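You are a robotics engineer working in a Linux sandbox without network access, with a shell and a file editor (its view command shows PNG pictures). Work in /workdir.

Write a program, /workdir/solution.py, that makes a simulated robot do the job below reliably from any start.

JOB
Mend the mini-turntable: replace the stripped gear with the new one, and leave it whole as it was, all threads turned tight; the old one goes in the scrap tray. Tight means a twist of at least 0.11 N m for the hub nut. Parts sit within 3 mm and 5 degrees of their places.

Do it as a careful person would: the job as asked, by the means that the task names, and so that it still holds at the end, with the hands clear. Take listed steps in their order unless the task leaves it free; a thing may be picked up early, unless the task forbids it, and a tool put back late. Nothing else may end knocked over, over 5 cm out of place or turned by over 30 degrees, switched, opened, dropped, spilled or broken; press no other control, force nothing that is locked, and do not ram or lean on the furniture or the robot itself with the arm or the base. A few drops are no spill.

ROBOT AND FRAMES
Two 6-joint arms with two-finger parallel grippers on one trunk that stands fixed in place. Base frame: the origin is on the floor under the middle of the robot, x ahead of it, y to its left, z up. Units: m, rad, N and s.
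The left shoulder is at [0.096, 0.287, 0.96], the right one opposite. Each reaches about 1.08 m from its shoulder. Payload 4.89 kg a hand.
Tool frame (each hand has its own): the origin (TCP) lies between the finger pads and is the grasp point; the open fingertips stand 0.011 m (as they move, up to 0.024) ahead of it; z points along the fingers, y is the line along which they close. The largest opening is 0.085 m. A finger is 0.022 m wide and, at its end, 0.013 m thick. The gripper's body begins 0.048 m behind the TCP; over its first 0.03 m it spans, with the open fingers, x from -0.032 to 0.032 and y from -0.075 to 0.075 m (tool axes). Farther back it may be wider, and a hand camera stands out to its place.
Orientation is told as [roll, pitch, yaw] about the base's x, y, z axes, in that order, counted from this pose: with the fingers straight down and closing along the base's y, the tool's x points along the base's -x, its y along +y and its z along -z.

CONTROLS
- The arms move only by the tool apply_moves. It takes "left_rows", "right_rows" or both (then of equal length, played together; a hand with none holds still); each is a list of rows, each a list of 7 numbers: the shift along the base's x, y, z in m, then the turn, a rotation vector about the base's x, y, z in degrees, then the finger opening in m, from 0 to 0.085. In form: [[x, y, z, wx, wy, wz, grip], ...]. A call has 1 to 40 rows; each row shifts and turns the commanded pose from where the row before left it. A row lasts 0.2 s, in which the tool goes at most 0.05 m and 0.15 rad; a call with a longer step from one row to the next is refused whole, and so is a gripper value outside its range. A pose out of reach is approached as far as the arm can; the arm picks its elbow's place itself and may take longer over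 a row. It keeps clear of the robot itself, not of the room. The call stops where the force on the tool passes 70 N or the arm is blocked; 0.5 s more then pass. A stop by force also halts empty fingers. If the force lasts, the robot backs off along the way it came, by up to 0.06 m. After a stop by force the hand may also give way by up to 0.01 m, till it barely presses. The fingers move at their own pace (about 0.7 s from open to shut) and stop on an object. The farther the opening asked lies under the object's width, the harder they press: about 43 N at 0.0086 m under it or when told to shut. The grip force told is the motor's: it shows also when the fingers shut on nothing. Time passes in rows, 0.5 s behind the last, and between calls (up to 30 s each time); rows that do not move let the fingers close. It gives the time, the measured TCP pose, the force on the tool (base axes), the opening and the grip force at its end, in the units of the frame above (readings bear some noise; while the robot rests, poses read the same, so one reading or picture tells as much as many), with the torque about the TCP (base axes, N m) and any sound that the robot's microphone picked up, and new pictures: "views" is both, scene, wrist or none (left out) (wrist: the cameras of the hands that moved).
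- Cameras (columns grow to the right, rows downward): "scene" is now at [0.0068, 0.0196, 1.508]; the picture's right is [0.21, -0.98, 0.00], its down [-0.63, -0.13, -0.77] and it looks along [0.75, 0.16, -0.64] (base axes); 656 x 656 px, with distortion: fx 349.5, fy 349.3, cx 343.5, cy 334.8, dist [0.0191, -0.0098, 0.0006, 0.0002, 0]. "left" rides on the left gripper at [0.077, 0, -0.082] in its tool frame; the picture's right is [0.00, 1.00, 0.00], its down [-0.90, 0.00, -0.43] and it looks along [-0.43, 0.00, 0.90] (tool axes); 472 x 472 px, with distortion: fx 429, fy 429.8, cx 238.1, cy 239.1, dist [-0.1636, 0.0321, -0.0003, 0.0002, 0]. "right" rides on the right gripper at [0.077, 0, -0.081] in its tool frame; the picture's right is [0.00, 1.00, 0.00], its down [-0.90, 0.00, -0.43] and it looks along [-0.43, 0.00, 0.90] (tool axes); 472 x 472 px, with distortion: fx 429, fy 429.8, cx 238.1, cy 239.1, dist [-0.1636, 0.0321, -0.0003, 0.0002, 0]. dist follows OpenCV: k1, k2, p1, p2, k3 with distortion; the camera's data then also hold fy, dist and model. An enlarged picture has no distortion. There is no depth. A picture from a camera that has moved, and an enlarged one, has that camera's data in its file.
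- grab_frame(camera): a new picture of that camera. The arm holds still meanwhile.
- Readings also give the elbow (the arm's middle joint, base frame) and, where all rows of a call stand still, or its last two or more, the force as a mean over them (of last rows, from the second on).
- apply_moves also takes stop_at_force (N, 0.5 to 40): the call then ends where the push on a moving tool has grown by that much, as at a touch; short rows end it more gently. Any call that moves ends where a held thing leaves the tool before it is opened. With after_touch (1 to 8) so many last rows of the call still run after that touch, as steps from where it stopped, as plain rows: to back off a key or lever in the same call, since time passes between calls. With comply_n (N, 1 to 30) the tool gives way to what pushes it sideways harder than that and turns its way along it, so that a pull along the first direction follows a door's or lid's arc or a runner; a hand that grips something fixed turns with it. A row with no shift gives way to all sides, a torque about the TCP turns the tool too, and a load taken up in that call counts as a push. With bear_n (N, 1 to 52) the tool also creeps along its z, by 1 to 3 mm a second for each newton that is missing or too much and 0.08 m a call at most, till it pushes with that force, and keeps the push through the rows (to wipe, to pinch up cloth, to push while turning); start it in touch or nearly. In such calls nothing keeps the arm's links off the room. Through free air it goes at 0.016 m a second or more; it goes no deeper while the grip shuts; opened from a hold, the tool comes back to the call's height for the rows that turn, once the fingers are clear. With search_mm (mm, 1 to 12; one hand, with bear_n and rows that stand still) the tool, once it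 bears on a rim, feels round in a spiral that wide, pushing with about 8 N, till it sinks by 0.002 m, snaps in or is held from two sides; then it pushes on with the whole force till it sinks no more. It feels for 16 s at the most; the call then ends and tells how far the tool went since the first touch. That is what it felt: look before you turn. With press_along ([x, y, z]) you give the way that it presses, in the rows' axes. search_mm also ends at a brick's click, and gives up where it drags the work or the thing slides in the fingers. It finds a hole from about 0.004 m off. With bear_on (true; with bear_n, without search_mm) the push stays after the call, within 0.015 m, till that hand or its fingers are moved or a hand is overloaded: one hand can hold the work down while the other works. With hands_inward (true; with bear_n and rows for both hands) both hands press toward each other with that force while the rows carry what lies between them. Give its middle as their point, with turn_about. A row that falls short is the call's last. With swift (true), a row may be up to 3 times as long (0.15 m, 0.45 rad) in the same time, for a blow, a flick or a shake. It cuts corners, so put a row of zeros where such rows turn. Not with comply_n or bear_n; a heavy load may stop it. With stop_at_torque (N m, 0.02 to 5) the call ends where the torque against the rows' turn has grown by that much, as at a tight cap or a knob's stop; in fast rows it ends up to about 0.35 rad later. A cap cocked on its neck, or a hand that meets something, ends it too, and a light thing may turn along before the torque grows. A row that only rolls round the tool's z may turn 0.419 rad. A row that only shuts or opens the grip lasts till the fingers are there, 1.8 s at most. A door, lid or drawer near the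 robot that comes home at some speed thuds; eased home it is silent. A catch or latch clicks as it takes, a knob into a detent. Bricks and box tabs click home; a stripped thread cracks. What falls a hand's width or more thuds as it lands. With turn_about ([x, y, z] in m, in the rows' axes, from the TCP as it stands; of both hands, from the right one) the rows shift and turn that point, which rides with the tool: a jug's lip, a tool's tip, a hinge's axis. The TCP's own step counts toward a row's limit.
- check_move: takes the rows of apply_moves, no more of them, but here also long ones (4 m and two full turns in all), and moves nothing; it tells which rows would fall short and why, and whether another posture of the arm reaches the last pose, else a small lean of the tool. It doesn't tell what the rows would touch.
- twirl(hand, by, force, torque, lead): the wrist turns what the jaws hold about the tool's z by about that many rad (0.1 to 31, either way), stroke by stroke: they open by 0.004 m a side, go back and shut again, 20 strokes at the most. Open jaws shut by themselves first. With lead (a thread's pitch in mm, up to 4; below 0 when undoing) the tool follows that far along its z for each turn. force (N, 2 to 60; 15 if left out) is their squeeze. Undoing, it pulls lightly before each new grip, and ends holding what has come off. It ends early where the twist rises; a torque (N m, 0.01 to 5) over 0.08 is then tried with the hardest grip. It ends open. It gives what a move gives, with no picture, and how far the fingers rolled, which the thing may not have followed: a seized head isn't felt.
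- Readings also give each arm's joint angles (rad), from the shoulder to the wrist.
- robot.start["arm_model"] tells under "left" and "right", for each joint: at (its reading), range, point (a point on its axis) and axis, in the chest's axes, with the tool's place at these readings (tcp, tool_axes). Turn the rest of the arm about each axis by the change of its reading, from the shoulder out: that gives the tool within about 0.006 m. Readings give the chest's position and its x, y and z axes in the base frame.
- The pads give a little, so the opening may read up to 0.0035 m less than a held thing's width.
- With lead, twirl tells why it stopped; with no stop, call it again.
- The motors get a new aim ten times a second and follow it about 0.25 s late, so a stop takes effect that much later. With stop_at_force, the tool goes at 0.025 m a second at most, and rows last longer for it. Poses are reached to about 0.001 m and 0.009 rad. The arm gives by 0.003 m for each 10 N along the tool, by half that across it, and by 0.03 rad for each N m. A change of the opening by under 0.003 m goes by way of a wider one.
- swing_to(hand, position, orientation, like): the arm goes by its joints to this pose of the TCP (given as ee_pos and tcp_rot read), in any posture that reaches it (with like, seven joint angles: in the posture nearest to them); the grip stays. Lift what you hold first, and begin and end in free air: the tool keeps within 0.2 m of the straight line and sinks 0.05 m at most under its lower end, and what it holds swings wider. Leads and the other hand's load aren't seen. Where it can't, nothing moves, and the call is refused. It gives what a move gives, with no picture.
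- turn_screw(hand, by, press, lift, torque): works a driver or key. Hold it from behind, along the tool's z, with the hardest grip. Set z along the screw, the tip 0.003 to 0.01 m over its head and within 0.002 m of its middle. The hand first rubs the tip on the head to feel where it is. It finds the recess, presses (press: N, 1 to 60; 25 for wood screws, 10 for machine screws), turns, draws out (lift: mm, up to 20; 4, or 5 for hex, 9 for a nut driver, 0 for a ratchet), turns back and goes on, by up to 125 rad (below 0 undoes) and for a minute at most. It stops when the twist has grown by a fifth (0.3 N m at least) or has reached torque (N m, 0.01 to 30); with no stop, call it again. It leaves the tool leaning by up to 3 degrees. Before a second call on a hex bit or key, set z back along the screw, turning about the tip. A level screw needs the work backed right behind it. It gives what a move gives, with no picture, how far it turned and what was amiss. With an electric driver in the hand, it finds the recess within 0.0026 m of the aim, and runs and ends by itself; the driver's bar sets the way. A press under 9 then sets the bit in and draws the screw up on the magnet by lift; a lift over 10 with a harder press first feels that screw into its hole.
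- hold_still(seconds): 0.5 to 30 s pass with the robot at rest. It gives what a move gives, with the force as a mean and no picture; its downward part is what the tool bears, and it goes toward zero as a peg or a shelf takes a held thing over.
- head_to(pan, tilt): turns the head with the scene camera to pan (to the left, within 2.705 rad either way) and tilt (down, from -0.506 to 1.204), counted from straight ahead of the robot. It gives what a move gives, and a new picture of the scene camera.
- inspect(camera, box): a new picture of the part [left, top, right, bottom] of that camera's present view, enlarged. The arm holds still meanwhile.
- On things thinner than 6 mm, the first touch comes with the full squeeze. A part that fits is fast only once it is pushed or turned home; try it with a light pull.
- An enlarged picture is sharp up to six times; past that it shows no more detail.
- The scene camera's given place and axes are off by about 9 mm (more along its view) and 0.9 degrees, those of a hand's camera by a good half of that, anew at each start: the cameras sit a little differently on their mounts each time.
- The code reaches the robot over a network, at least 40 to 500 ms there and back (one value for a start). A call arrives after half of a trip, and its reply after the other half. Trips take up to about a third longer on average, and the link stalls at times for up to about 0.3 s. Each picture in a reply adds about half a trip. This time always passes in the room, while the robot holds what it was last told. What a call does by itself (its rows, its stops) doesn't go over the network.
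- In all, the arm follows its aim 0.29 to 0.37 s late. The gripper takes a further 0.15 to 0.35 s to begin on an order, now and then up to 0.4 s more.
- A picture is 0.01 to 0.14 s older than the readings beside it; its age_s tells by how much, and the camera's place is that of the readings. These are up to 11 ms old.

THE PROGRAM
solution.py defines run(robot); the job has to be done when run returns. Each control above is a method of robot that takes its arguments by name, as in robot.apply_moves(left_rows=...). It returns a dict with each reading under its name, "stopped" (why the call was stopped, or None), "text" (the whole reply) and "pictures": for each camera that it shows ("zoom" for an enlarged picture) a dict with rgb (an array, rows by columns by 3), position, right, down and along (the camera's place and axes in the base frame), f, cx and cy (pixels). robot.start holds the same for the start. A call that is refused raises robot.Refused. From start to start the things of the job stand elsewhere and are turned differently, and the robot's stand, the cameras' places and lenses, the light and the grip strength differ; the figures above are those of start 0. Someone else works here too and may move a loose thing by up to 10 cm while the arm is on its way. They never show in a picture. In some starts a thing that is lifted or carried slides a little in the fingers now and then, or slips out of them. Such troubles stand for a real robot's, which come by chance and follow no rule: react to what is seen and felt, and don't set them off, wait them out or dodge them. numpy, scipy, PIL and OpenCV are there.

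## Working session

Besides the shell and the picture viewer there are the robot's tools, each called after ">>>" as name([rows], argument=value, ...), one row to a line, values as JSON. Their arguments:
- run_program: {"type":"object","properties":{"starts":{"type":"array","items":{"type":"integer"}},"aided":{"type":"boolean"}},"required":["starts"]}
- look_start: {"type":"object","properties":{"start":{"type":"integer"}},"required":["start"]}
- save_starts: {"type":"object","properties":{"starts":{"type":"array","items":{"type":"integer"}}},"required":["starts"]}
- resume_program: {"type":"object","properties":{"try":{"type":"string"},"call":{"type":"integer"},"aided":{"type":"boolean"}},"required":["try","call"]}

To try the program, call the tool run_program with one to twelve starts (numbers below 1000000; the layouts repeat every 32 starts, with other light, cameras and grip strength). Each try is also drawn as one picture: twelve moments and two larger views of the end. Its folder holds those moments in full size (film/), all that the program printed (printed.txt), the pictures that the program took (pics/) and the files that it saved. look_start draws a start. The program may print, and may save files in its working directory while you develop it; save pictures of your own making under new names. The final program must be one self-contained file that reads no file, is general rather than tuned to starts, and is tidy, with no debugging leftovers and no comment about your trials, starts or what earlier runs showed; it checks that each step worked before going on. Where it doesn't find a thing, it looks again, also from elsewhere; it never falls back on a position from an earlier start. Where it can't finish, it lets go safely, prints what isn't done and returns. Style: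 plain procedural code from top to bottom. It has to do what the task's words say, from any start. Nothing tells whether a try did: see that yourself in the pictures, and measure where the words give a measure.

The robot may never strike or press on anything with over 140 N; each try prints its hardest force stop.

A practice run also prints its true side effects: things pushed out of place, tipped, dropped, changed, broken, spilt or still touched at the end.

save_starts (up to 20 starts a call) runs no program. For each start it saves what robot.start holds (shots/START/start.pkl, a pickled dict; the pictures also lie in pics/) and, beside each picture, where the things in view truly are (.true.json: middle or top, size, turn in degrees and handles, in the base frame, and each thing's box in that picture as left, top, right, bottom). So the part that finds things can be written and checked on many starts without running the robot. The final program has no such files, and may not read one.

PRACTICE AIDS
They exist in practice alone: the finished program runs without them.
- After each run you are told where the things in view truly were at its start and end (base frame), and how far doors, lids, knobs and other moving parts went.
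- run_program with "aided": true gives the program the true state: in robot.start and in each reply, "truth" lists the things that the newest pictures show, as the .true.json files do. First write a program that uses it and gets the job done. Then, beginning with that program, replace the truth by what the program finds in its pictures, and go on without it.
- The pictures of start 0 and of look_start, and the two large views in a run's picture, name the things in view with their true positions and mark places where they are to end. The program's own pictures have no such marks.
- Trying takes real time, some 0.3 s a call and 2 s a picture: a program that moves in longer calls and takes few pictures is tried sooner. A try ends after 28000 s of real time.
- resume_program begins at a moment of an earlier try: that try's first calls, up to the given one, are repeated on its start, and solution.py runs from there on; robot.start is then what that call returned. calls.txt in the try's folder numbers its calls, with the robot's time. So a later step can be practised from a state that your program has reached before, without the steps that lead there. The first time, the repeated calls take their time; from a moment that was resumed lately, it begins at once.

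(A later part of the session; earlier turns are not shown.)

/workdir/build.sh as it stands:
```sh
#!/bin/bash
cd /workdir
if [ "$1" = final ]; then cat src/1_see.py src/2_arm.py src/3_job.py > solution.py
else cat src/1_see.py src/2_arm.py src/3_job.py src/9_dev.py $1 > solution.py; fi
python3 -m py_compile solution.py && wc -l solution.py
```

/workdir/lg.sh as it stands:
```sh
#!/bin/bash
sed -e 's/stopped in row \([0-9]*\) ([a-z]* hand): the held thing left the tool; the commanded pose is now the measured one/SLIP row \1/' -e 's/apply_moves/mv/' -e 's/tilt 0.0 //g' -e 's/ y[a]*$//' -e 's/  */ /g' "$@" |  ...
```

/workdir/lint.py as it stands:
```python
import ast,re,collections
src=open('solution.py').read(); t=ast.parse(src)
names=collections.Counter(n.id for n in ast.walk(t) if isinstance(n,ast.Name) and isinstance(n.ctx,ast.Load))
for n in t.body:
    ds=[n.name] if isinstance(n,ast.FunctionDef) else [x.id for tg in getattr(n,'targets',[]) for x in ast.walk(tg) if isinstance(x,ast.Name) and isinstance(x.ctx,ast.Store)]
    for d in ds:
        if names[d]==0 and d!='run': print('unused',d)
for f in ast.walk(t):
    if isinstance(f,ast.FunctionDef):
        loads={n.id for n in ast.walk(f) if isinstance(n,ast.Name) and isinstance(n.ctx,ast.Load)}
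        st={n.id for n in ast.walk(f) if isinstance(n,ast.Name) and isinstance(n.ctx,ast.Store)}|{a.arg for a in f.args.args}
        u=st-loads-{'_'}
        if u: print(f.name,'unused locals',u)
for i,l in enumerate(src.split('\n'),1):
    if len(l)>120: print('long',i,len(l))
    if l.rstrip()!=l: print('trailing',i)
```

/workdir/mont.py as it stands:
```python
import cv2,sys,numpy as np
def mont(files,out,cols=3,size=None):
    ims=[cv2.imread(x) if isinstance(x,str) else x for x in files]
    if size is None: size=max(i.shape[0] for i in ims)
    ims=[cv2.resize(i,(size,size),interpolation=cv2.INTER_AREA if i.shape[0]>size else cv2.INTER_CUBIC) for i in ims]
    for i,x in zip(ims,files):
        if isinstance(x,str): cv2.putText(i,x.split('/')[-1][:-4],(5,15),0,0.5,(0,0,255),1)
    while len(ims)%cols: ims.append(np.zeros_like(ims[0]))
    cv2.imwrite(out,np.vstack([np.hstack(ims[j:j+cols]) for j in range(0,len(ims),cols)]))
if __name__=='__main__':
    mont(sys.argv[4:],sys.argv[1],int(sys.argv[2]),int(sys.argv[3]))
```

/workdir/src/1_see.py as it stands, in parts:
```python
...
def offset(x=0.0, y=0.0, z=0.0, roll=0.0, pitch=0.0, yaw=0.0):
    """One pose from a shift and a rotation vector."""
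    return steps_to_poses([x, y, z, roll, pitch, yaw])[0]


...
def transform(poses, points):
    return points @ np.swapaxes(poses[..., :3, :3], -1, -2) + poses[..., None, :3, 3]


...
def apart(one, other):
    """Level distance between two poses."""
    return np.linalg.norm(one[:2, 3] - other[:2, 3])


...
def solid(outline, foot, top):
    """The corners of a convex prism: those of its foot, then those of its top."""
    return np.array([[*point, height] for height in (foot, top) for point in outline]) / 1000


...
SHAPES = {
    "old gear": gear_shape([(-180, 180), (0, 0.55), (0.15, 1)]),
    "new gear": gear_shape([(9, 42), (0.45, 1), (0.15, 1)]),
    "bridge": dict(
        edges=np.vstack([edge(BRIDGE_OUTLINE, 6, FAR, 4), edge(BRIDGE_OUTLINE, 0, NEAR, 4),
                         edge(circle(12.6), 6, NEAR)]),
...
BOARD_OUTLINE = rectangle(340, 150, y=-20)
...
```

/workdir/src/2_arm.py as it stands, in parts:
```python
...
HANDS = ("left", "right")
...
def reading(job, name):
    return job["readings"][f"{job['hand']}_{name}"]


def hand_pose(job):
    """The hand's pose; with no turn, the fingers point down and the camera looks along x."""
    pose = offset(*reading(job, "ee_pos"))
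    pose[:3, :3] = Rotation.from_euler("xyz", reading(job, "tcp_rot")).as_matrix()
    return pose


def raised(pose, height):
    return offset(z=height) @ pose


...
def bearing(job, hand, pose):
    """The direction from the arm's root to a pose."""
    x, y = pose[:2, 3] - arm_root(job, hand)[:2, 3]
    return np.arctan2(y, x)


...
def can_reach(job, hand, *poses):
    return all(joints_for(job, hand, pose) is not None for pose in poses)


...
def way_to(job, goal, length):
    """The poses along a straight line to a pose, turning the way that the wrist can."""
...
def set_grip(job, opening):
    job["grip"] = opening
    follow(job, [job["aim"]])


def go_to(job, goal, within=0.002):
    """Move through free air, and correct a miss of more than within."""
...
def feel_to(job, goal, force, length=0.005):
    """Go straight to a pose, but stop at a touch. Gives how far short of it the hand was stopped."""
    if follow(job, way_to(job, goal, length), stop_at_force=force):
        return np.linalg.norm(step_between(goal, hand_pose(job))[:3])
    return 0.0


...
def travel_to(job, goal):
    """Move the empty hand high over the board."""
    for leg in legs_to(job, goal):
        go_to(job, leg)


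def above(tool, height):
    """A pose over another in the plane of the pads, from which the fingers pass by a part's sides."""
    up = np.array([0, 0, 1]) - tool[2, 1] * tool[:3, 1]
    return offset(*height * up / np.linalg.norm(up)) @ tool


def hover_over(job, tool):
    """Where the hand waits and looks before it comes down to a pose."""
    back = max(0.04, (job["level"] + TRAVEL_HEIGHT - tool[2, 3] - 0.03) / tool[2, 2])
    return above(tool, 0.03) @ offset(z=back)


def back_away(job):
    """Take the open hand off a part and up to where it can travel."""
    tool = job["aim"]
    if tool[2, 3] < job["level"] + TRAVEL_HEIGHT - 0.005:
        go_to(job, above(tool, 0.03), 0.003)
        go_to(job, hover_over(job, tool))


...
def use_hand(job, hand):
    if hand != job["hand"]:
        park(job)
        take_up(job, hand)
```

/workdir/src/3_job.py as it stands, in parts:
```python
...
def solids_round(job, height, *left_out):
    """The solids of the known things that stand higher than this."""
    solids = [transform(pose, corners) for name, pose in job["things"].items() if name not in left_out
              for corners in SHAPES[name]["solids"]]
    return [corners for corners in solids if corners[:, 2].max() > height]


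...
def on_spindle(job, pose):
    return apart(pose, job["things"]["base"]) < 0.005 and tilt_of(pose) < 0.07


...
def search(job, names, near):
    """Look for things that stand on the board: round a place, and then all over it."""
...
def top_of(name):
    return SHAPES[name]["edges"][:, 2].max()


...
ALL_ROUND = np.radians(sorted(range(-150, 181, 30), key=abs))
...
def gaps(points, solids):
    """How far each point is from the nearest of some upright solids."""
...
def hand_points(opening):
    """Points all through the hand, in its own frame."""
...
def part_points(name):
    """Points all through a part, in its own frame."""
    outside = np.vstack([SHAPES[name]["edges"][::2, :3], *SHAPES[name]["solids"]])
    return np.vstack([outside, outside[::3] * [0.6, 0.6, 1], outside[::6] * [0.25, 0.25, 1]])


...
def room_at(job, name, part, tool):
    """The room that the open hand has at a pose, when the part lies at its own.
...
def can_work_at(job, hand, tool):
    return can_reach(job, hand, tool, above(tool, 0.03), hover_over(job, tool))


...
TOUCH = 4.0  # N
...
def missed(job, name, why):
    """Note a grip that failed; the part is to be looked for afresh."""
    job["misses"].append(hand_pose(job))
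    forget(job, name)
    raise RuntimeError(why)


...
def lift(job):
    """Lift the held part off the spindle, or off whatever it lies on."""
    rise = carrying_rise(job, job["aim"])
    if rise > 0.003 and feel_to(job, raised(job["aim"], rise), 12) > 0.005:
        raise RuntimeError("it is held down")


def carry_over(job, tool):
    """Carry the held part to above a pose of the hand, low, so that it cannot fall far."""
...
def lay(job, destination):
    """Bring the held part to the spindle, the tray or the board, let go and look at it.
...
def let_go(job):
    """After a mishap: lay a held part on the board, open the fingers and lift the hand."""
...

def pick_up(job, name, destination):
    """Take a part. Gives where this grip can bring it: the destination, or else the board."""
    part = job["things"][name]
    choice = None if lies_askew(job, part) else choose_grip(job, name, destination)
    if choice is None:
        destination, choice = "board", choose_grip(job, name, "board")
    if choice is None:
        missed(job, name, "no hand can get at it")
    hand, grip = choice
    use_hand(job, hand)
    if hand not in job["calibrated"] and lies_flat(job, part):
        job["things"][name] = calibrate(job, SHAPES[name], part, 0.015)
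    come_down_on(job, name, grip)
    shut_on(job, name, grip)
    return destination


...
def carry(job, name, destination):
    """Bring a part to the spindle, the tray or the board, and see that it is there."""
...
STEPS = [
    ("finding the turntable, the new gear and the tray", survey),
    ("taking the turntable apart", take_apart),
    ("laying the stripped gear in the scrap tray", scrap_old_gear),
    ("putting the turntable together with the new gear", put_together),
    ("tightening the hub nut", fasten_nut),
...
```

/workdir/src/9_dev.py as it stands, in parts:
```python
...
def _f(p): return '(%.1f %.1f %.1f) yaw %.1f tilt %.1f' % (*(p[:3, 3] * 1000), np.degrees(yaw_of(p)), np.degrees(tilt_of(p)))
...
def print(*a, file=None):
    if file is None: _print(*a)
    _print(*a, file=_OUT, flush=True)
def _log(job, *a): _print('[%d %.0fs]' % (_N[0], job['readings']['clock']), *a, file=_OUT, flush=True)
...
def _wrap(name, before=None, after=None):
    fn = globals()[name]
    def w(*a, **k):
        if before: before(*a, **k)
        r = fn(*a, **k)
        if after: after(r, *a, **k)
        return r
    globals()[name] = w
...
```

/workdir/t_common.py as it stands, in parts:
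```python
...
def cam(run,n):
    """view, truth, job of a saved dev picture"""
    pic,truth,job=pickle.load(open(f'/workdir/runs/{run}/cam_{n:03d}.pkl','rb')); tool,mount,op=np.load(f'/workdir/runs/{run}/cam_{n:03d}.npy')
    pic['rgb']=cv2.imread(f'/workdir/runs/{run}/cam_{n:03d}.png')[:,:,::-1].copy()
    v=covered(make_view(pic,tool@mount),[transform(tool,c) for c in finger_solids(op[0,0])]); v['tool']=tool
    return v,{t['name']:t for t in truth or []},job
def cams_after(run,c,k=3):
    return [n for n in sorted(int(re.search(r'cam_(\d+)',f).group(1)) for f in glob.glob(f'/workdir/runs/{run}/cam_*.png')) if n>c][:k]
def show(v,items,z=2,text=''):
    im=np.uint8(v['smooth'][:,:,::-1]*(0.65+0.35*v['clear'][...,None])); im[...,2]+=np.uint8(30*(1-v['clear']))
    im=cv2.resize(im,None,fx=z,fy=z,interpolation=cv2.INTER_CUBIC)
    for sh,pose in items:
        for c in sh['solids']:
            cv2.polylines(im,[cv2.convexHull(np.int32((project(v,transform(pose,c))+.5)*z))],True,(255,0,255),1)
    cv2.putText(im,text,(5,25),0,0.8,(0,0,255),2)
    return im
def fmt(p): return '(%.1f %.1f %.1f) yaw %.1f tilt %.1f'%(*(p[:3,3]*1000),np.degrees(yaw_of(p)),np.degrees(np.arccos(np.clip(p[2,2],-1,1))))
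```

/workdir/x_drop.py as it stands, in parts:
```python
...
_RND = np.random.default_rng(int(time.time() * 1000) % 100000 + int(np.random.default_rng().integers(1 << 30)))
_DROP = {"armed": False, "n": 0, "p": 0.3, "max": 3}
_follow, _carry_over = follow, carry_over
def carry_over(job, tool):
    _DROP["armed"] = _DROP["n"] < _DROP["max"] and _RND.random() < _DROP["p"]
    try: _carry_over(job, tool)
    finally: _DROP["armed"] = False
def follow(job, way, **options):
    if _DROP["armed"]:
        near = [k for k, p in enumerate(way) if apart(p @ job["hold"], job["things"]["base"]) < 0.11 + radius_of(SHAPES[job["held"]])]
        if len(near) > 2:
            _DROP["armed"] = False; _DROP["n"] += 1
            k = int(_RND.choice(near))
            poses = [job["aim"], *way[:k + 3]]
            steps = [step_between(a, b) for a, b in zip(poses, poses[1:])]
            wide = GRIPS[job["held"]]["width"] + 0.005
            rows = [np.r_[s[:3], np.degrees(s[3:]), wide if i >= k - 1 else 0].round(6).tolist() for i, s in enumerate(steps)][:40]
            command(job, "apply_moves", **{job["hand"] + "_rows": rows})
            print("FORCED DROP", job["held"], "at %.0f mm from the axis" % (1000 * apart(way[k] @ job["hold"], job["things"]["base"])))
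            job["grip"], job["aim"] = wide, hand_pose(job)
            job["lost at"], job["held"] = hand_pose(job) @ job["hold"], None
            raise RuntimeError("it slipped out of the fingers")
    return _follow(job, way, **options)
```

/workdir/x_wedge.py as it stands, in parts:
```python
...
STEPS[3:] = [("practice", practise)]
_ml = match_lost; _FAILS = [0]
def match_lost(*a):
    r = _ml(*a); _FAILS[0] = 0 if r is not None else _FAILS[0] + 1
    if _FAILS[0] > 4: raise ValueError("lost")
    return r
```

View /workdir/m_a.png

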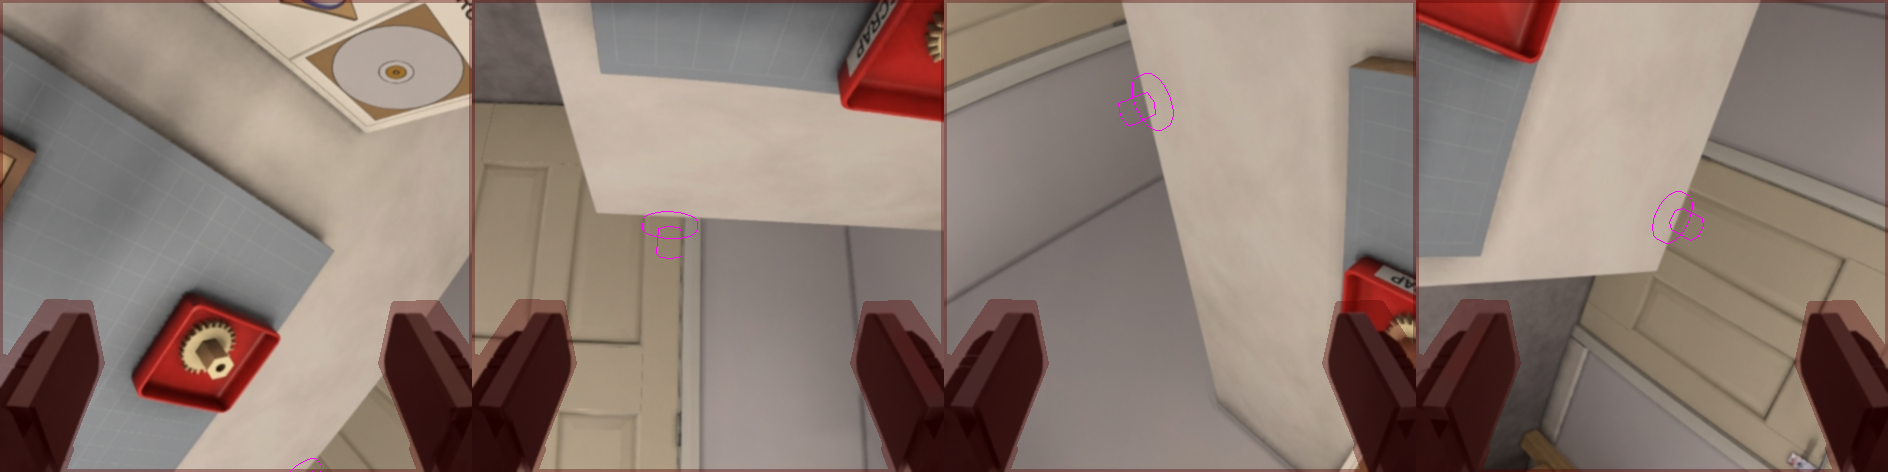

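```bash
cd /workdir && python3 - <<'EOF'
s=open('x_drop.py').read()
s=s.replace('"p": 0.3, "max": 3','"p": 0.6, "max": 4').replace('''_DROP["n"] < _DROP["max"] and _RND''','''_DROP["n"] < _DROP["max"] and ("gear" in job["held"] or job["held"] == "nut" and _RND.random() < 0.4) and not job["toppled"] and _RND''')
s=s.replace('''        if len(near) > 2:''','''        if "tray" in job["things"] and _RND.random() < 0.6:
            near = [k for k, p in enumerate(way) if apart(p @ job["hold"], job["things"]["tray"]) < 0.075] or near
        if len(near) > 2:''')
s+='''
_ml = match_lost; _FAILS = [0]
def match_lost(*a):
    r = _ml(*a); _FAILS[0] = 0 if r is not None else _FAILS[0] + 1
    if _FAILS[0] > 13: raise ValueError("lost")
    return r
'''
open('x_drop2.py','w').write(s)
EOF
./build.sh final && python3 lint.py; ./build.sh x_drop2.py
```

```text
1662 solution.py
1757 solution.py
```

>>> run_program(starts=[9,2,15,20,26,31,5,28], aided=true)

```text
start 9: the program ran to its end; ended at 1162 s after 352 calls; force stops 0; side effects: none; picture: runs/041_start9/film.png
truly, at the start (base frame, m): gear middle [0.83, -0.18, 0.781], turned -49.0 degrees; mini-turntable platter middle [0.796, 0.053, 0.826], turned -45.0 degrees; hub nut middle [0.796, 0.053, 0.844], turned -45.0 degrees; scrap tray top [0.99, -0.142, 0.769], turned -45.0 degrees; mini-turntable base middle [0.796, 0.053, 0.807], turned -45.0 degrees; repair board middle [0.781, 0.039, 0.756], turned -45.0 degrees
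truly, at the end (base frame, m): mini-turntable platter middle [0.796, 0.053, 0.826], turned -46.0 degrees; hub nut middle [0.796, 0.053, 0.844], turned 158.0 degrees; stripped gear middle [0.99, -0.142, 0.785], turned 75.0 degrees; scrap tray top [0.99, -0.142, 0.769], turned -45.0 degrees; yellow painting t-shirt middle [0.664, 0.547, 0.784]
FORCED DROP old gear at 117 mm from the axis
old gear: it slipped out of the fingers; trying again
FORCED DROP old gear at 94 mm from the axis
old gear: it slipped out of the fingers; trying again
FORCED DROP old gear at 130 mm from the axis
old gear: it slipped out of the fingers; trying again
FORCED DROP old gear at 120 mm from the axis
old gear: it slipped out of the fingers; trying again
Done: the new gear is in, the hub nut is tight and the stripped gear lies in the scrap tray.
real 1975 s, cpu 159 s, calls 352

start 2: the program ran to its end; ended at 1050 s after 286 calls; force stops 0; side effects: none; picture: runs/041_start2/film.png
truly, at the start (base frame, m): gear middle [0.703, 0.116, 0.781], turned 148.0 degrees; mini-turntable platter middle [0.76, 0.23, 0.826], turned -45.0 degrees; hub nut middle [0.76, 0.23, 0.844], turned -45.0 degrees; scrap tray top [0.955, 0.035, 0.769], turned -45.0 degrees; yellow painting t-shirt middle [0.629, 0.724, 0.784]
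truly, at the end (base frame, m): mini-turntable platter middle [0.759, 0.23, 0.826], turned -45.0 degrees; hub nut middle [0.76, 0.23, 0.844], turned 85.0 degrees; stripped gear middle [0.957, 0.035, 0.785], turned 45.0 degrees; scrap tray top [0.955, 0.035, 0.769], turned -45.0 degrees
FORCED DROP nut at 56 mm from the axis
nut: it slipped out of the fingers; trying again
FORCED DROP old gear at 222 mm from the axis
old gear: it slipped out of the fingers; trying again
Done: the new gear is in, the hub nut is tight and the stripped gear lies in the scrap tray.
real 1922 s, cpu 146 s, calls 286

start 15: the program ran to its end; ended at 1065 s after 301 calls; force stops 0; side effects: none; picture: runs/041_start15/film.png
truly, at the start (base frame, m): gear middle [0.88, -0.007, 0.781], turned 28.0 degrees; mini-turntable platter middle [0.796, 0.124, 0.826], turned -45.0 degrees; hub nut middle [0.796, 0.124, 0.844], turned -45.0 degrees; scrap tray top [0.99, -0.071, 0.769], turned -45.0 degrees; mini-turntable base middle [0.796, 0.124, 0.807], turned -45.0 degrees; repair board middle [0.781, 0.109, 0.756], turned -45.0 degrees; yellow painting t-shirt middle [0.664, 0.618, 0.784]; turntable leaflet middle [1.004, 0.359, 0.873], turned -63.0 degrees
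truly, at the end (base frame, m): mini-turntable platter middle [0.795, 0.124, 0.826], turned -45.0 degrees; hub nut middle [0.795, 0.123, 0.844], turned -102.0 degrees; stripped gear middle [0.99, -0.071, 0.785], turned 105.0 degrees; scrap tray top [0.99, -0.071, 0.769], turned -45.0 degrees
FORCED DROP old gear at 13 mm from the axis
old gear: it slipped out of the fingers; trying again
FORCED DROP old gear at 132 mm from the axis
old gear: it slipped out of the fingers; trying again
new gear: the fingers did not get hold of it; trying again
FORCED DROP new gear at 127 mm from the axis
new gear: it slipped out of the fingers; trying again
FORCED DROP new gear at 38 mm from the axis
new gear: it slipped out of the fingers; trying again
Done: the new gear is in, the hub nut is tight and the stripped gear lies in the scrap tray.
real 1935 s, cpu 162 s, calls 301

start 20: the program ran to its end; ended at 1085 s after 305 calls; force stops 0; side effects: none; picture: runs/041_start20/film.png
truly, at the start (base frame, m): gear middle [0.895, 0.106, 0.781], turned -72.0 degrees; mini-turntable platter middle [0.831, 0.23, 0.826], turned -45.0 degrees; hub nut middle [0.831, 0.23, 0.844], turned -45.0 degrees; scrap tray top [0.966, 0.015, 0.769], turned 64.0 degrees
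truly, at the end (base frame, m): mini-turntable platter middle [0.83, 0.229, 0.826], turned -45.0 degrees; hub nut middle [0.831, 0.229, 0.844], turned -88.0 degrees; stripped gear middle [0.963, 0.015, 0.785], turned -86.0 degrees; scrap tray top [0.966, 0.015, 0.769], turned 64.0 degrees
FORCED DROP old gear at 104 mm from the axis
old gear: it slipped out of the fingers; trying again
FORCED DROP old gear at 199 mm from the axis
old gear: it slipped out of the fingers; trying again
FORCED DROP old gear at 230 mm from the axis
old gear: it slipped out of the fingers; trying again
Done: the new gear is in, the hub nut is tight and the stripped gear lies in the scrap tray.
real 1879 s, cpu 147 s, calls 305

start 26: the program ran to its end; ended at 833 s after 218 calls; force stops 0; side effects: none; picture: runs/041_start26/film.png
truly, at the start (base frame, m): gear middle [0.733, 0.047, 0.781], turned 48.0 degrees; mini-turntable platter middle [0.796, 0.194, 0.826], turned -45.0 degrees; hub nut middle [0.796, 0.194, 0.844], turned -45.0 degrees; scrap tray top [0.906, 0.087, 0.769], turned 125.0 degrees; yellow painting t-shirt middle [0.664, 0.689, 0.784]; mini-turntable base middle [0.796, 0.194, 0.807], turned -45.0 degrees
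truly, at the end (base frame, m): gear middle [0.733, 0.047, 0.781], turned 48.0 degrees; gear bridge middle [0.776, 0.293, 0.776], turned 0.0 degrees; slip ring middle [0.636, 0.417, 0.769], turned -46.0 degrees; mini-turntable platter middle [0.562, 0.314, 0.776], turned -47.0 degrees; hub nut middle [0.722, 0.402, 0.772], turned -9.0 degrees; stripped gear middle [0.795, 0.193, 0.806], turned -46.0 degrees; scrap tray top [0.906, 0.087, 0.769], turned 125.0 degrees
FORCED DROP nut at 69 mm from the axis
nut: it slipped out of the fingers; trying again
bridge: it slipped out of the fingers; trying again
bridge: no hand can get at it; trying again
bridge: no hand can get at it; trying again
bridge: no hand can get at it; trying again
bridge: no hand can get at it; trying again
bridge: no hand can get at it; trying again
bridge: no hand can get at it; trying again
bridge: no hand can get at it; trying again
bridge: no hand can get at it; trying again
bridge: no hand can get at it; trying again
bridge: no hand can get at it; trying again
bridge: no hand can get at it; trying again
bridge: no hand can get at it; trying again
bridge: no hand can get at it; trying again
bridge: no hand can get at it; trying again
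Stopped: the bridge could not be brought to the board.
Not done: taking the turntable apart; laying the stripped gear in the scrap tray; putting the turntable together with the new gear; tightening the hub nut; a last look at the scrap tray
real 1454 s, cpu 254 s, calls 218

start 31: the program ran to its end; ended at 864 s after 232 calls; force stops 0; side effects: none; picture: runs/041_start31/film.png
truly, at the start (base frame, m): gear middle [0.812, -0.068, 0.781], turned 82.0 degrees; mini-turntable platter middle [0.76, 0.088, 0.826], turned -45.0 degrees; hub nut middle [0.76, 0.088, 0.844], turned -45.0 degrees; scrap tray top [0.955, -0.106, 0.769], turned -45.0 degrees; mini-turntable base middle [0.76, 0.088, 0.807], turned -45.0 degrees; repair board middle [0.746, 0.074, 0.756], turned -45.0 degrees
truly, at the end (base frame, m): mini-turntable platter middle [0.76, 0.088, 0.826], turned -45.0 degrees; hub nut middle [0.76, 0.088, 0.844], turned -84.0 degrees; stripped gear middle [0.956, -0.108, 0.785], turned 45.0 degrees; scrap tray top [0.955, -0.106, 0.769], turned -45.0 degrees; yellow painting t-shirt middle [0.629, 0.583, 0.784]
nut: the fingers did not get hold of it; trying again
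Done: the new gear is in, the hub nut is tight and the stripped gear lies in the scrap tray.
real 1659 s, cpu 76 s, calls 232

start 5: the program ran to its end; ended at 1059 s after 318 calls; force stops 0; side effects: none; picture: runs/041_start5/film.png
truly, at the start (base frame, m): gear middle [0.427, -0.433, 0.781], turned -14.0 degrees; mini-turntable platter middle [0.55, -0.425, 0.826], turned -90.0 degrees; hub nut middle [0.55, -0.425, 0.844], turned -90.0 degrees; scrap tray top [0.518, -0.622, 0.769], turned -79.0 degrees; scrap tray middle [0.518, -0.622, 0.776], turned -79.0 degrees; mini-turntable base middle [0.55, -0.425, 0.807], turned -90.0 degrees; repair board middle [0.53, -0.425, 0.756], turned -90.0 degrees; yellow painting t-shirt middle [0.807, 0.018, 0.784]
truly, at the end (base frame, m): mini-turntable platter middle [0.55, -0.424, 0.826], turned -90.0 degrees; hub nut middle [0.55, -0.425, 0.844], turned 145.0 degrees; stripped gear middle [0.52, -0.622, 0.785], turned 71.0 degrees; scrap tray top [0.518, -0.625, 0.769], turned -79.0 degrees; mini-turntable base middle [0.55, -0.425, 0.807], turned -90.0 degrees; repair board middle [0.53, -0.425, 0.756], turned -90.0 degrees; top tool cabinet drawer middle [0.719, 0.6, 0.872], slid to 0.0 (shut 0.0, open 0.375); scrap tray middle [0.518, -0.625, 0.776], turned -79.0 degrees
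truly, parts that move: top tool cabinet drawer slides from 0 (shut) to 375 (open) mm: 0 at the start, 0 to 0 on the way, 0 at the end
FORCED DROP old gear at 0 mm from the axis
old gear: it slipped out of the fingers; trying again
FORCED DROP old gear at 72 mm from the axis
old gear: it slipped out of the fingers; trying again
old gear: the fingers did not get hold of it; trying again
Done: the new gear is in, the hub nut is tight and the stripped gear lies in the scrap tray.
real 1918 s, cpu 153 s, calls 318

start 28: the program ran to its end; ended at 1150 s after 335 calls; force stops 0; side effects: none; picture: runs/041_start28/film.png
truly, at the start (base frame, m): gear middle [0.854, -0.051, 0.781], turned -140.0 degrees; mini-turntable platter middle [0.796, 0.194, 0.826], turned -45.0 degrees; hub nut middle [0.796, 0.194, 0.844], turned -45.0 degrees; scrap tray top [0.99, 0.0, 0.769], turned -45.0 degrees; mini-turntable base middle [0.796, 0.194, 0.807], turned -45.0 degrees; repair board middle [0.781, 0.18, 0.756], turned -45.0 degrees
truly, at the end (base frame, m): mini-turntable platter middle [0.795, 0.194, 0.826], turned -45.0 degrees; hub nut middle [0.795, 0.194, 0.844], turned 99.0 degrees; stripped gear middle [0.99, 0.002, 0.785], turned 165.0 degrees; scrap tray top [0.99, 0.0, 0.769], turned -45.0 degrees
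FORCED DROP nut at 28 mm from the axis
nut: it slipped out of the fingers; trying again
FORCED DROP old gear at 26 mm from the axis
old gear: it slipped out of the fingers; trying again
FORCED DROP old gear at 130 mm from the axis
old gear: it slipped out of the fingers; trying again
FORCED DROP old gear at 235 mm from the axis
old gear: it slipped out of the fingers; trying again
Done: the new gear is in, the hub nut is tight and the stripped gear lies in the scrap tray.
real 2076 s, cpu 197 s, calls 335
```

```bash
cd /workdir; sed -n '/CARRY bridge board/,$p' runs/041_start26/log.txt | head -24 | ./lg.sh; python3 - <<'EOF'
from t_common import *
run='041_start26'
n=int(re.search(r'\[(\d+) \d+s\] FALLEN bridge',open(f'runs/{run}/log.txt').read())[1])
ns=cams_after(run,n,6); j=cam(run,ns[3])[2]; p=j['lost at']
print(fmt(np.linalg.inv(j['things']['frame'])@p))
cv2.imwrite('m_a.png',np.hstack([show(cam(run,k)[0],[(SHAPES['bridge'],p)],1) for k in ns[:3]]))
EOF
```

```text
[90 383s] CARRY bridge board
[93 388s] axis (795.8 194.2 765.2) yaw -45.1 q[0.85] TRUE [0.796, 0.194] foot 0.765 yaw -45.0 tilt 0
[93 388s] confirm bridge True (795.7 194.6 801.2) yaw -45.2 q[0.89] TRUE [0.796, 0.194] foot 0.801 yaw -45.0 tilt 0
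[97 396s] shut left (795.2 193.6 822.5) yaw -45.0 tilt 0.2 w 53.8 43.9
[99 403s] mv (752.9 253.0 884.8) yaw -45.0 tilt 0.4 w 1.9 SLIP row 9 [-0.6, -0.6, 1.6] aim (795.6 194.1 885.4)
bridge: it slipped out of the fingers; trying again
[102 407s] FALLEN bridge (752.8 253.2 863.5) yaw -45.0 tilt 0.4
 any way (776.4 293.3 772.6) yaw -0.2 tilt 0.3 0.79 
[109 420s] found bridge (776.4 293.3 772.6) yaw -0.2 tilt 0.3 TRUE [0.776, 0.293] foot 0.773 yaw 0.0 tilt 0
[109 420s] missed (752.9 256.4 969.9) yaw -88.1 tilt 5.7 w 85.4
bridge: no hand can get at it; trying again
[110 436s] FALLEN bridge (776.4 293.3 772.6) yaw -0.2 tilt 0.3
 any way (776.5 293.4 772.5) yaw -0.2 tilt 0.3 0.75 
[117 450s] found bridge (776.5 293.4 772.5) yaw -0.2 tilt 0.3 TRUE [0.776, 0.293] foot 0.773 yaw 0.0 tilt 0
[117 450s] missed (775.3 295.8 972.0) yaw -84.5 tilt 5.8 w 85.4
bridge: no hand can get at it; trying again
[118 467s] FALLEN bridge (776.5 293.4 772.5) yaw -0.2 tilt 0.3
 any way (776.6 293.2 772.6) yaw -0.1 tilt 0.7 0.77 
[125 480s] found bridge (776.6 293.2 772.6) yaw -0.1 tilt 0.7 TRUE [0.776, 0.293] foot 0.773 yaw 0.0 tilt 0
[125 480s] missed (776.3 297.8 969.7) yaw -84.6 tilt 5.7 w 85.4
bridge: no hand can get at it; trying again
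[126 496s] FALLEN bridge (776.6 293.2 772.6) yaw -0.1 tilt 0.7
 any way (776.6 293.5 772.8) yaw -0.1 tilt 0.5 0.76 
[133 510s] found bridge (776.6 293.5 772.8) yaw -0.1 tilt 0.5 TRUE [0.776, 0.293] foot 0.773 yaw 0.0 tilt 0
(-83.3 56.5 7.4) yaw 44.9 tilt 0.3
```

View /workdir/m_a.png

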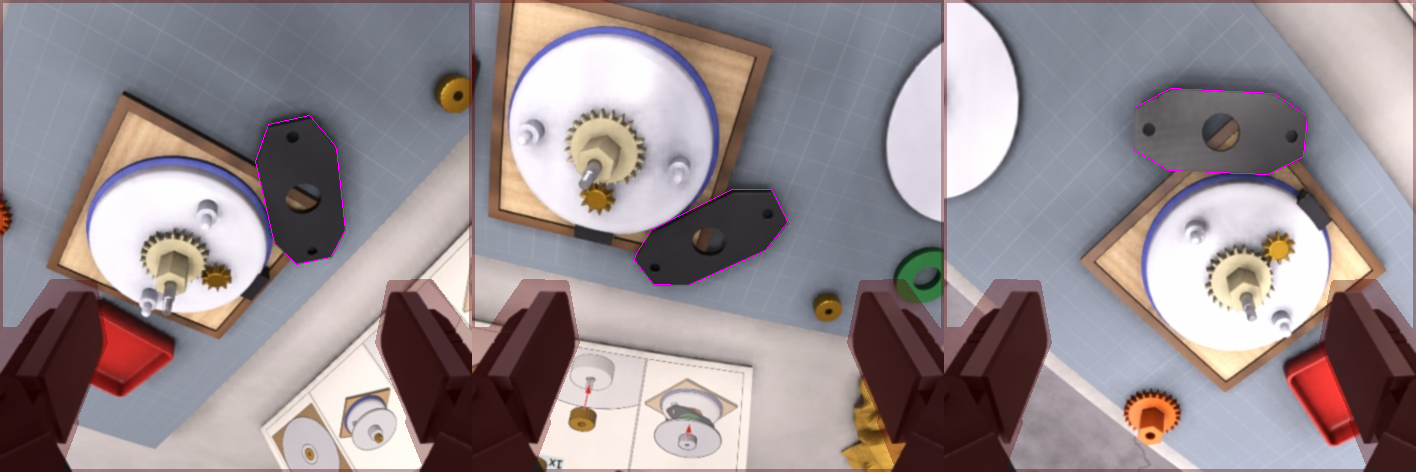

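```bash
cd /workdir && cp -r src src_bak8 && python3 - <<'EOF'
p='src/3_job.py'; s=open(p).read()
s=s.replace('''def pick_up(job, name, destination):''','''def draw_clear(job, name):
    """Draw a part away from what it lies by, with the shut fingertips lightly on its top."""
    part, frame = job["things"][name], job["things"]["frame"]
    points = transform(part, part_points(name))
    others = solids_round(job, points[:, 2].min() + 0.002, name)
    shifts = [offset(0.03 * np.cos(heading), 0.03 * np.sin(heading)) for heading in ALL_ROUND]
    inward = [apart(shift @ part, frame @ offset(y=-0.02)) - apart(part, frame @ offset(y=-0.02)) for shift in shifts]
    rooms = [sum(gaps(points + share * shift[:3, 3], others).min() for share in (0.3, 0.6, 1)) for shift in shifts]
    shift = shifts[np.argmax(rooms)]
    top = offset(*(part @ offset(z=top_of(name) / 2))[:2, 3], points[:, 2].max() + 0.024)
    for hand in sorted(HANDS, key=lambda hand: hand != job["main"]):
        for turn in ALL_ROUND:
            start = top @ offset(yaw=bearing(job, hand, part) + turn)
            fingers = np.vstack([transform(tool, hand_points(0)) for tool in (start, shift @ start)])
            if gaps(fingers, others).min() > 0.001 and can_work_at(job, hand, start) and can_reach(job, hand, shift @ start):
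                use_hand(job, hand)
                job["grip"] = 0
                travel_to(job, hover_over(job, start))
                go_to(job, above(start, 0.01))
                if feel_to(job, above(start, -0.025), TOUCH):
                    follow(job, way_to(job, shift @ job["aim"], 0.003), bear_n=4)
                back_away(job)
                return


def pick_up(job, name, destination):''')
s=s.replace('''    if choice is None:
        missed(job, name, "no hand can get at it")
''','''    if choice is None:
        if not on_spindle(job, part):
            draw_clear(job, name)
        missed(job, name, "no hand could get at it")
''')
open(p,'w').write(s)
EOF
cat > x_drag.py <<'EOF'

# practice: lay the bridge where no grip takes it, then let the program recover it
_RND = np.random.default_rng()
def block(job, name, kind):
    pick_up(job, name, "spindle"); lift(job); hand = job["hand"]
    base = job["things"]["base"]; pts = part_points(name); ground = job["level"] + {"board": 0, "frame": 0.008, "base": 0.019}[kind]
    others = solids_round(job, ground + 0.002)
    for _ in range(200000):
        x, y = _RND.uniform(-1, 1, 2) * 0.2
        r, m = np.hypot(x, y), max(abs(x), abs(y))
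        if kind == "base" and r > 0.05 or kind == "frame" and (r < 0.09 or m > 0.082) or kind == "board" and m < 0.1: continue
        goal = base @ offset(x, y, ground - job["level"], yaw=_RND.uniform(-4, 4)); P = transform(goal, pts)
        if gaps(transform(np.linalg.inv(base), P) - [0, 0, 1], [solid(BOARD_OUTLINE, 0, 0)]).max() > -0.005: continue
        if not 0.002 < gaps(P, others).min() < (0.007 if kind == "frame" else 0.004): continue
        tool = goal @ np.linalg.inv(job["hold"])
        if not can_work_at(job, hand, tool) or room_at(job, name, goal, tool) > -0.004: continue
        rise = next(h for h in np.arange(0, 0.3, 0.002) if gaps(transform(raised(tool, h), np.vstack([hand_points(0.062), hand_points(0.054)])), solids_round(job, job["level"])).min() > 0.002)
        if rise < 0.032: break
    else:
        print("no place"); lay(job, "board"); return
    carry_over(job, tool); feel_to(job, raised(tool, rise), 3, 0.003)
    job["lost at"], job["held"] = goal, None
    set_grip(job, 0.062); back_away(job)
    print("BLOCKED", name, kind, _f(np.linalg.inv(base) @ goal), "from %.0f mm" % (1000 * rise))
_wrap('draw_clear', before=lambda job, n: print("   drawing from", _f(np.linalg.inv(job["things"]["base"]) @ job["things"][n])))
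_follow2 = follow
def follow(job, way, **options):
    a = job["aim"]; r = _follow2(job, way, **options)
    if options.get("bear_n") == 4: _log(job, "  DRAG", _f(a), "->", _f(hand_pose(job)), reading(job, "wrist_force"), r)
    return r
def practise(job):
    for kind in ("frame", "board", "base", "frame"):
        try: block(job, "bridge", kind)
        except (RuntimeError, StopIteration) as e: print("dev", e); let_go(job)
        carry(job, "bridge", "board"); print("RECOVERED")
STEPS[2:] = [("practice", practise)]
EOF
./build.sh x_drag.py
```

```text
1787 solution.py
```

>>> run_program(starts=[26,5], aided=true)

```text
start 26: the program ran to its end; ended at 716 s after 211 calls; force stops 0; side effects: none; picture: runs/042_start26/film.png
truly, at the start (base frame, m): gear middle [0.733, 0.047, 0.781], turned 48.0 degrees; mini-turntable platter middle [0.796, 0.194, 0.826], turned -45.0 degrees; hub nut middle [0.796, 0.194, 0.844], turned -45.0 degrees; scrap tray top [0.906, 0.087, 0.769], turned 125.0 degrees; yellow painting t-shirt middle [0.664, 0.689, 0.784]; mini-turntable base middle [0.796, 0.194, 0.807], turned -45.0 degrees
truly, at the end (base frame, m): gear middle [0.733, 0.047, 0.781], turned 48.0 degrees; gear bridge middle [0.698, 0.328, 0.768], turned -46.0 degrees; slip ring middle [0.637, 0.417, 0.769], turned -45.0 degrees; mini-turntable platter middle [0.562, 0.314, 0.776], turned -45.0 degrees; hub nut middle [0.721, 0.403, 0.772], turned -11.0 degrees; stripped gear middle [0.795, 0.193, 0.806], turned -45.0 degrees; scrap tray top [0.906, 0.087, 0.769], turned 125.0 degrees
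BLOCKED bridge frame (-81.1 -58.3 8.0) yaw -63.5 tilt 0.0 from 12 mm
   drawing from (-82.9 -59.8 7.4) yaw 117.0 tilt 0.3
bridge: no hand could get at it; trying again
RECOVERED
dev it slipped out of the fingers
RECOVERED
no place
RECOVERED
BLOCKED bridge frame (-78.8 62.9 8.0) yaw -123.3 tilt 0.0 from 12 mm
   drawing from (-78.0 63.6 7.8) yaw 56.6 tilt 0.6
bridge: no hand could get at it; trying again
RECOVERED
Done: the new gear is in, the hub nut is tight and the stripped gear lies in the scrap tray.
real 1131 s, cpu 136 s, calls 211

start 5: the program ran to its end; ended at 682 s after 218 calls; force stops 0; side effects: none; picture: runs/042_start5/film.png
truly, at the start (base frame, m): gear middle [0.427, -0.433, 0.781], turned -14.0 degrees; mini-turntable platter middle [0.55, -0.425, 0.826], turned -90.0 degrees; hub nut middle [0.55, -0.425, 0.844], turned -90.0 degrees; scrap tray top [0.518, -0.622, 0.769], turned -79.0 degrees; scrap tray middle [0.518, -0.622, 0.776], turned -79.0 degrees; mini-turntable base middle [0.55, -0.425, 0.807], turned -90.0 degrees; repair board middle [0.53, -0.425, 0.756], turned -90.0 degrees; yellow painting t-shirt middle [0.807, 0.018, 0.784]
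truly, at the end (base frame, m): gear middle [0.427, -0.433, 0.781], turned -14.0 degrees; gear bridge middle [0.618, -0.257, 0.768], turned -57.0 degrees; slip ring middle [0.593, -0.156, 0.769], turned -61.0 degrees; mini-turntable platter middle [0.471, -0.175, 0.776], turned -94.0 degrees; hub nut middle [0.645, -0.224, 0.772], turned 43.0 degrees; stripped gear middle [0.549, -0.425, 0.806], turned -85.0 degrees; scrap tray top [0.518, -0.622, 0.769], turned -79.0 degrees; mini-turntable base middle [0.55, -0.425, 0.807], turned -90.0 degrees; repair board middle [0.53, -0.425, 0.756], turned -90.0 degrees; top tool cabinet drawer middle [0.719, 0.6, 0.872], slid to 0.0 (shut 0.0, open 0.375); scrap tray middle [0.518, -0.622, 0.776], turned -79.0 degrees
truly, parts that move: top tool cabinet drawer slides from 0 (shut) to 375 (open) mm: 0 at the start, 0 to 0 on the way, 0 at the end
bridge: it slipped out of the fingers; trying again
BLOCKED bridge frame (64.8 78.3 8.0) yaw 151.9 tilt 0.0 from 12 mm
   drawing from (64.9 80.2 7.6) yaw 152.3 tilt 0.7
bridge: no hand could get at it; trying again
RECOVERED
BLOCKED bridge board (-166.6 67.0 0.0) yaw -147.2 tilt 0.0 from 14 mm
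RECOVERED
   drawing from (-167.7 67.2 -0.5) yaw 33.2 tilt 0.0
dev no hand could get at it
RECOVERED
   drawing from (-167.7 67.2 -0.5) yaw -146.8 tilt 0.0
dev no hand could get at it
RECOVERED
Done: the new gear is in, the hub nut is tight and the stripped gear lies in the scrap tray.
real 1080 s, cpu 119 s, calls 218
```

```bash
cd /workdir; for s in 26 5; do echo == $s; sed -n '/BLOCKED/,$p' runs/042_start$s/log.txt | grep -v "any way\|FALLEN\|CARRY" | ./lg.sh; done
```

```text
== 26
BLOCKED bridge frame (-81.1 -58.3 8.0) yaw -63.5 from 12 mm
[107 399s] found bridge (694.5 210.8 772.4) yaw 72.0 tilt 0.3 TRUE [0.694, 0.211] foot 0.773 yaw -108.0 tilt 0
 drawing from (-82.9 -59.8 7.4) yaw 117.0 tilt 0.3
[110 421s] mv (694.1 210.6 796.9) yaw -18.1 tilt 0.2 w 0.0 TOUCH [0.5, 0.0, 0.0] aim (693.8 210.2 812.5)
[111 424s] DRAG (694.1 210.6 796.9) yaw -18.1 tilt 0.2 -> (667.7 226.8 789.1) yaw -18.1 tilt 0.2 [-0.5, 0.1, 0.2] None
[114 428s] missed (669.2 227.6 904.5) yaw -18.1 tilt 0.2 w 0.0
bridge: no hand could get at it; trying again
[122 442s] found bridge (668.0 226.2 770.0) yaw 67.8 tilt 7.5 TRUE [0.668, 0.227] foot 0.764 yaw -112.0 tilt 7
[126 469s] shut left (666.8 228.9 789.8) yaw 67.9 tilt 7.3 w 54.1 44.9
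[129 478s] mv (697.4 328.6 785.7) yaw 134.8 tilt 0.2 w 54.1 TOUCH [0.2, -0.2, 1.0] aim (697.5 328.4 809.9)
[129 478s] release (698.2 327.8 765.8) yaw 134.8 tilt 0.2 [0.2, -0.2, 1.0]
[134 484s] confirm bridge True (698.2 328.1 765.0) yaw 134.7 q[0.84] TRUE [0.698, 0.328] foot 0.765 yaw -45.0 tilt 0
RECOVERED
[137 492s] confirm bridge True (698.3 328.2 765.0) yaw 135.2 q[0.77] TRUE [0.698, 0.328] foot 0.765 yaw -45.0 tilt 0
[140 499s] shut left (698.1 328.0 786.4) yaw -44.8 tilt 0.1 w 54.2 44.6
[142 508s] mv (698.9 342.3 815.2) yaw 46.0 tilt 0.2 w 0.1 SLIP row 16 [-0.4, -0.8, 0.5] aim (698.5 328.4 811.4)
dev it slipped out of the fingers
[152 526s] found bridge (704.5 335.4 764.2) yaw -140.1 TRUE [0.704, 0.335] foot 0.765 yaw 40.0 tilt 0
RECOVERED
[154 545s] confirm bridge True (704.4 335.6 764.2) yaw -140.2 q[0.91] TRUE [0.704, 0.335] foot 0.765 yaw 40.0 tilt 0
[157 552s] shut left (704.6 335.4 785.4) yaw 39.6 tilt 0.1 w 53.8 44.6
no place
[160 590s] mv (698.2 327.7 785.3) yaw -45.2 tilt 0.2 w 53.8 TOUCH [-0.7, -0.6, 0.5] aim (697.5 327.6 811.1)
[160 590s] release (698.2 327.7 764.1) yaw 134.8 tilt 0.2 [-0.7, -0.6, 0.5]
[164 595s] confirm bridge True (697.7 328.2 765.0) yaw 134.8 q[0.76] TRUE [0.698, 0.328] foot 0.765 yaw -45.0 tilt 0
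RECOVERED
[166 597s] confirm bridge True (698.0 328.3 765.0) yaw 134.8 q[0.76] TRUE [0.698, 0.328] foot 0.765 yaw -45.0 tilt 0
[169 604s] shut left (698.2 328.3 786.8) yaw -45.2 tilt 0.1 w 54.0 44.7
BLOCKED bridge frame (-78.8 62.9 8.0) yaw -123.3 from 12 mm
[182 629s] found bridge (785.3 294.5 772.8) yaw 11.6 tilt 0.6 TRUE [0.785, 0.295] foot 0.773 yaw 12.0 tilt 0
 drawing from (-78.0 63.6 7.8) yaw 56.6 tilt 0.6
[185 649s] mv (786.7 295.6 802.6) yaw -10.0 tilt 0.2 w 0.0 TOUCH [0.0, 0.2, 1.4] aim (785.8 294.4 813.5)
[186 652s] DRAG (786.7 295.6 802.6) yaw -10.0 tilt 0.2 -> (785.8 324.4 797.7) yaw -9.6 [-0.4, -2.0, 3.3] None
[189 656s] missed (788.2 325.3 904.4) yaw -9.6 tilt 0.1 w 0.0
bridge: no hand could get at it; trying again
[198 672s] found bridge (789.3 311.4 770.1) yaw -160.2 tilt 13.0 TRUE [0.789, 0.312] foot 0.765 yaw 20.0 tilt 13
[201 695s] mv (787.3 315.3 790.8) yaw 20.2 tilt 12.9 w 67.9 TOUCH [0.2, 0.4, 1.2] aim (785.1 322.1 820.2)
[202 697s] shut left (787.0 315.7 792.5) yaw 20.3 tilt 12.8 w 54.0 44.6
[205 706s] mv (697.6 328.2 787.5) yaw -45.2 tilt 0.2 w 54.0 TOUCH [-0.3, 0.5, -0.1] aim (698.0 327.8 812.5)
[205 706s] release (698.0 327.8 764.6) yaw 134.8 tilt 0.2 [-0.3, 0.5, -0.1]
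[209 710s] confirm bridge True (697.6 328.4 765.0) yaw 134.2 q[0.77] TRUE [0.698, 0.328] foot 0.765 yaw -46.0 tilt 0
RECOVERED
Done: the new gear is in, the hub nut is tight and the stripped gear lies in the scrap tray.
real 1131 s, cpu 136 s, calls 211
== 5
BLOCKED bridge frame (64.8 78.3 8.0) yaw 151.9 from 12 mm
[132 453s] found bridge (630.8 -489.9 772.7) yaw 62.3 tilt 0.7 TRUE [0.631, -0.49] foot 0.773 yaw -118.0 tilt 0
 drawing from (64.9 80.2 7.6) yaw 152.3 tilt 0.7
[135 473s] mv (630.5 -490.9 802.8) yaw -7.1 tilt 0.2 w 0.0 TOUCH [0.2, 0.4, 0.5] aim (630.1 -490.0 813.9) 
[136 477s] DRAG (630.5 -490.9 802.8) yaw -7.1 tilt 0.2 -> (656.4 -506.0 800.8) yaw -7.1 tilt 0.2 [0.0, -0.6, 1.8] None
[139 480s] missed (657.1 -505.7 904.0) yaw -7.1 tilt 0.2 w 0.0
bridge: no hand could get at it; trying again
[150 498s] found bridge (654.5 -503.9 768.9) yaw 61.6 tilt 10.3 TRUE [0.655, -0.504] foot 0.761 yaw -118.0 tilt 10
[154 524s] shut right (658.3 -504.2 789.7) yaw 61.6 tilt 10.3 w 54.1 29.8
[157 534s] release (575.0 -261.0 764.4) yaw 90.2 [-0.2, 0.3, 2.5]
[161 538s] confirm bridge True (574.8 -261.4 765.2) yaw 90.2 q[0.82] TRUE [0.575, -0.261] foot 0.765 yaw -90.0 tilt 0
RECOVERED
[163 540s] confirm bridge True (574.9 -261.5 765.2) yaw 90.1 q[0.83] TRUE [0.575, -0.261] foot 0.765 yaw -90.0 tilt 0
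[168 550s] shut right (574.2 -262.9 788.3) yaw 90.2 tilt 0.1 w 54.2 29.8
BLOCKED bridge board (-166.6 67.0 0.0) yaw -147.2 from 14 mm
[182 578s] found bridge (617.8 -257.2 764.7) yaw -56.8 TRUE [0.618, -0.257] foot 0.765 yaw -57.0 tilt 0
RECOVERED
 drawing from (-167.7 67.2 -0.5) yaw 33.2 tilt 0.0
[186 600s] mv (618.5 -256.5 794.7) yaw 16.6 tilt 0.1 w 0.0 TOUCH [0.5, 0.3, 0.5] aim (617.2 -256.8 804.6) 
[187 603s] DRAG (618.5 -256.5 794.7) yaw 16.6 tilt 0.1 -> (593.1 -272.3 794.9) yaw 16.6 tilt 0.1 [0.8, 1.1, 3.0] None
[189 606s] missed (594.2 -272.8 904.1) yaw 16.6 w 0.0
dev no hand could get at it
[197 620s] found bridge (617.8 -257.3 764.6) yaw 123.2 TRUE [0.618, -0.257] foot 0.765 yaw -57.0 tilt 0
RECOVERED
 drawing from (-167.7 67.2 -0.5) yaw -146.8 tilt 0.0
[201 640s] mv (617.2 -257.0 794.8) yaw 16.2 tilt 0.1 w 0.0 TOUCH [-0.5, -0.4, 1.4] aim (618.3 -257.1 804.6) 
[202 644s] DRAG (617.2 -257.0 794.8) yaw 16.2 tilt 0.1 -> (590.8 -272.6 794.8) yaw 16.1 tilt 0.2 [1.2, 0.0, 3.1] None
[205 647s] missed (589.7 -271.2 904.6) yaw 16.2 tilt 0.1 w 0.0
dev no hand could get at it
[215 664s] found bridge (617.7 -257.5 764.6) yaw -56.8 TRUE [0.618, -0.257] foot 0.765 yaw -57.0 tilt 0
RECOVERED
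Done: the new gear is in, the hub nut is tight and the stripped gear lies in the scrap tray.
real 1080 s, cpu 119 s, calls 218
```

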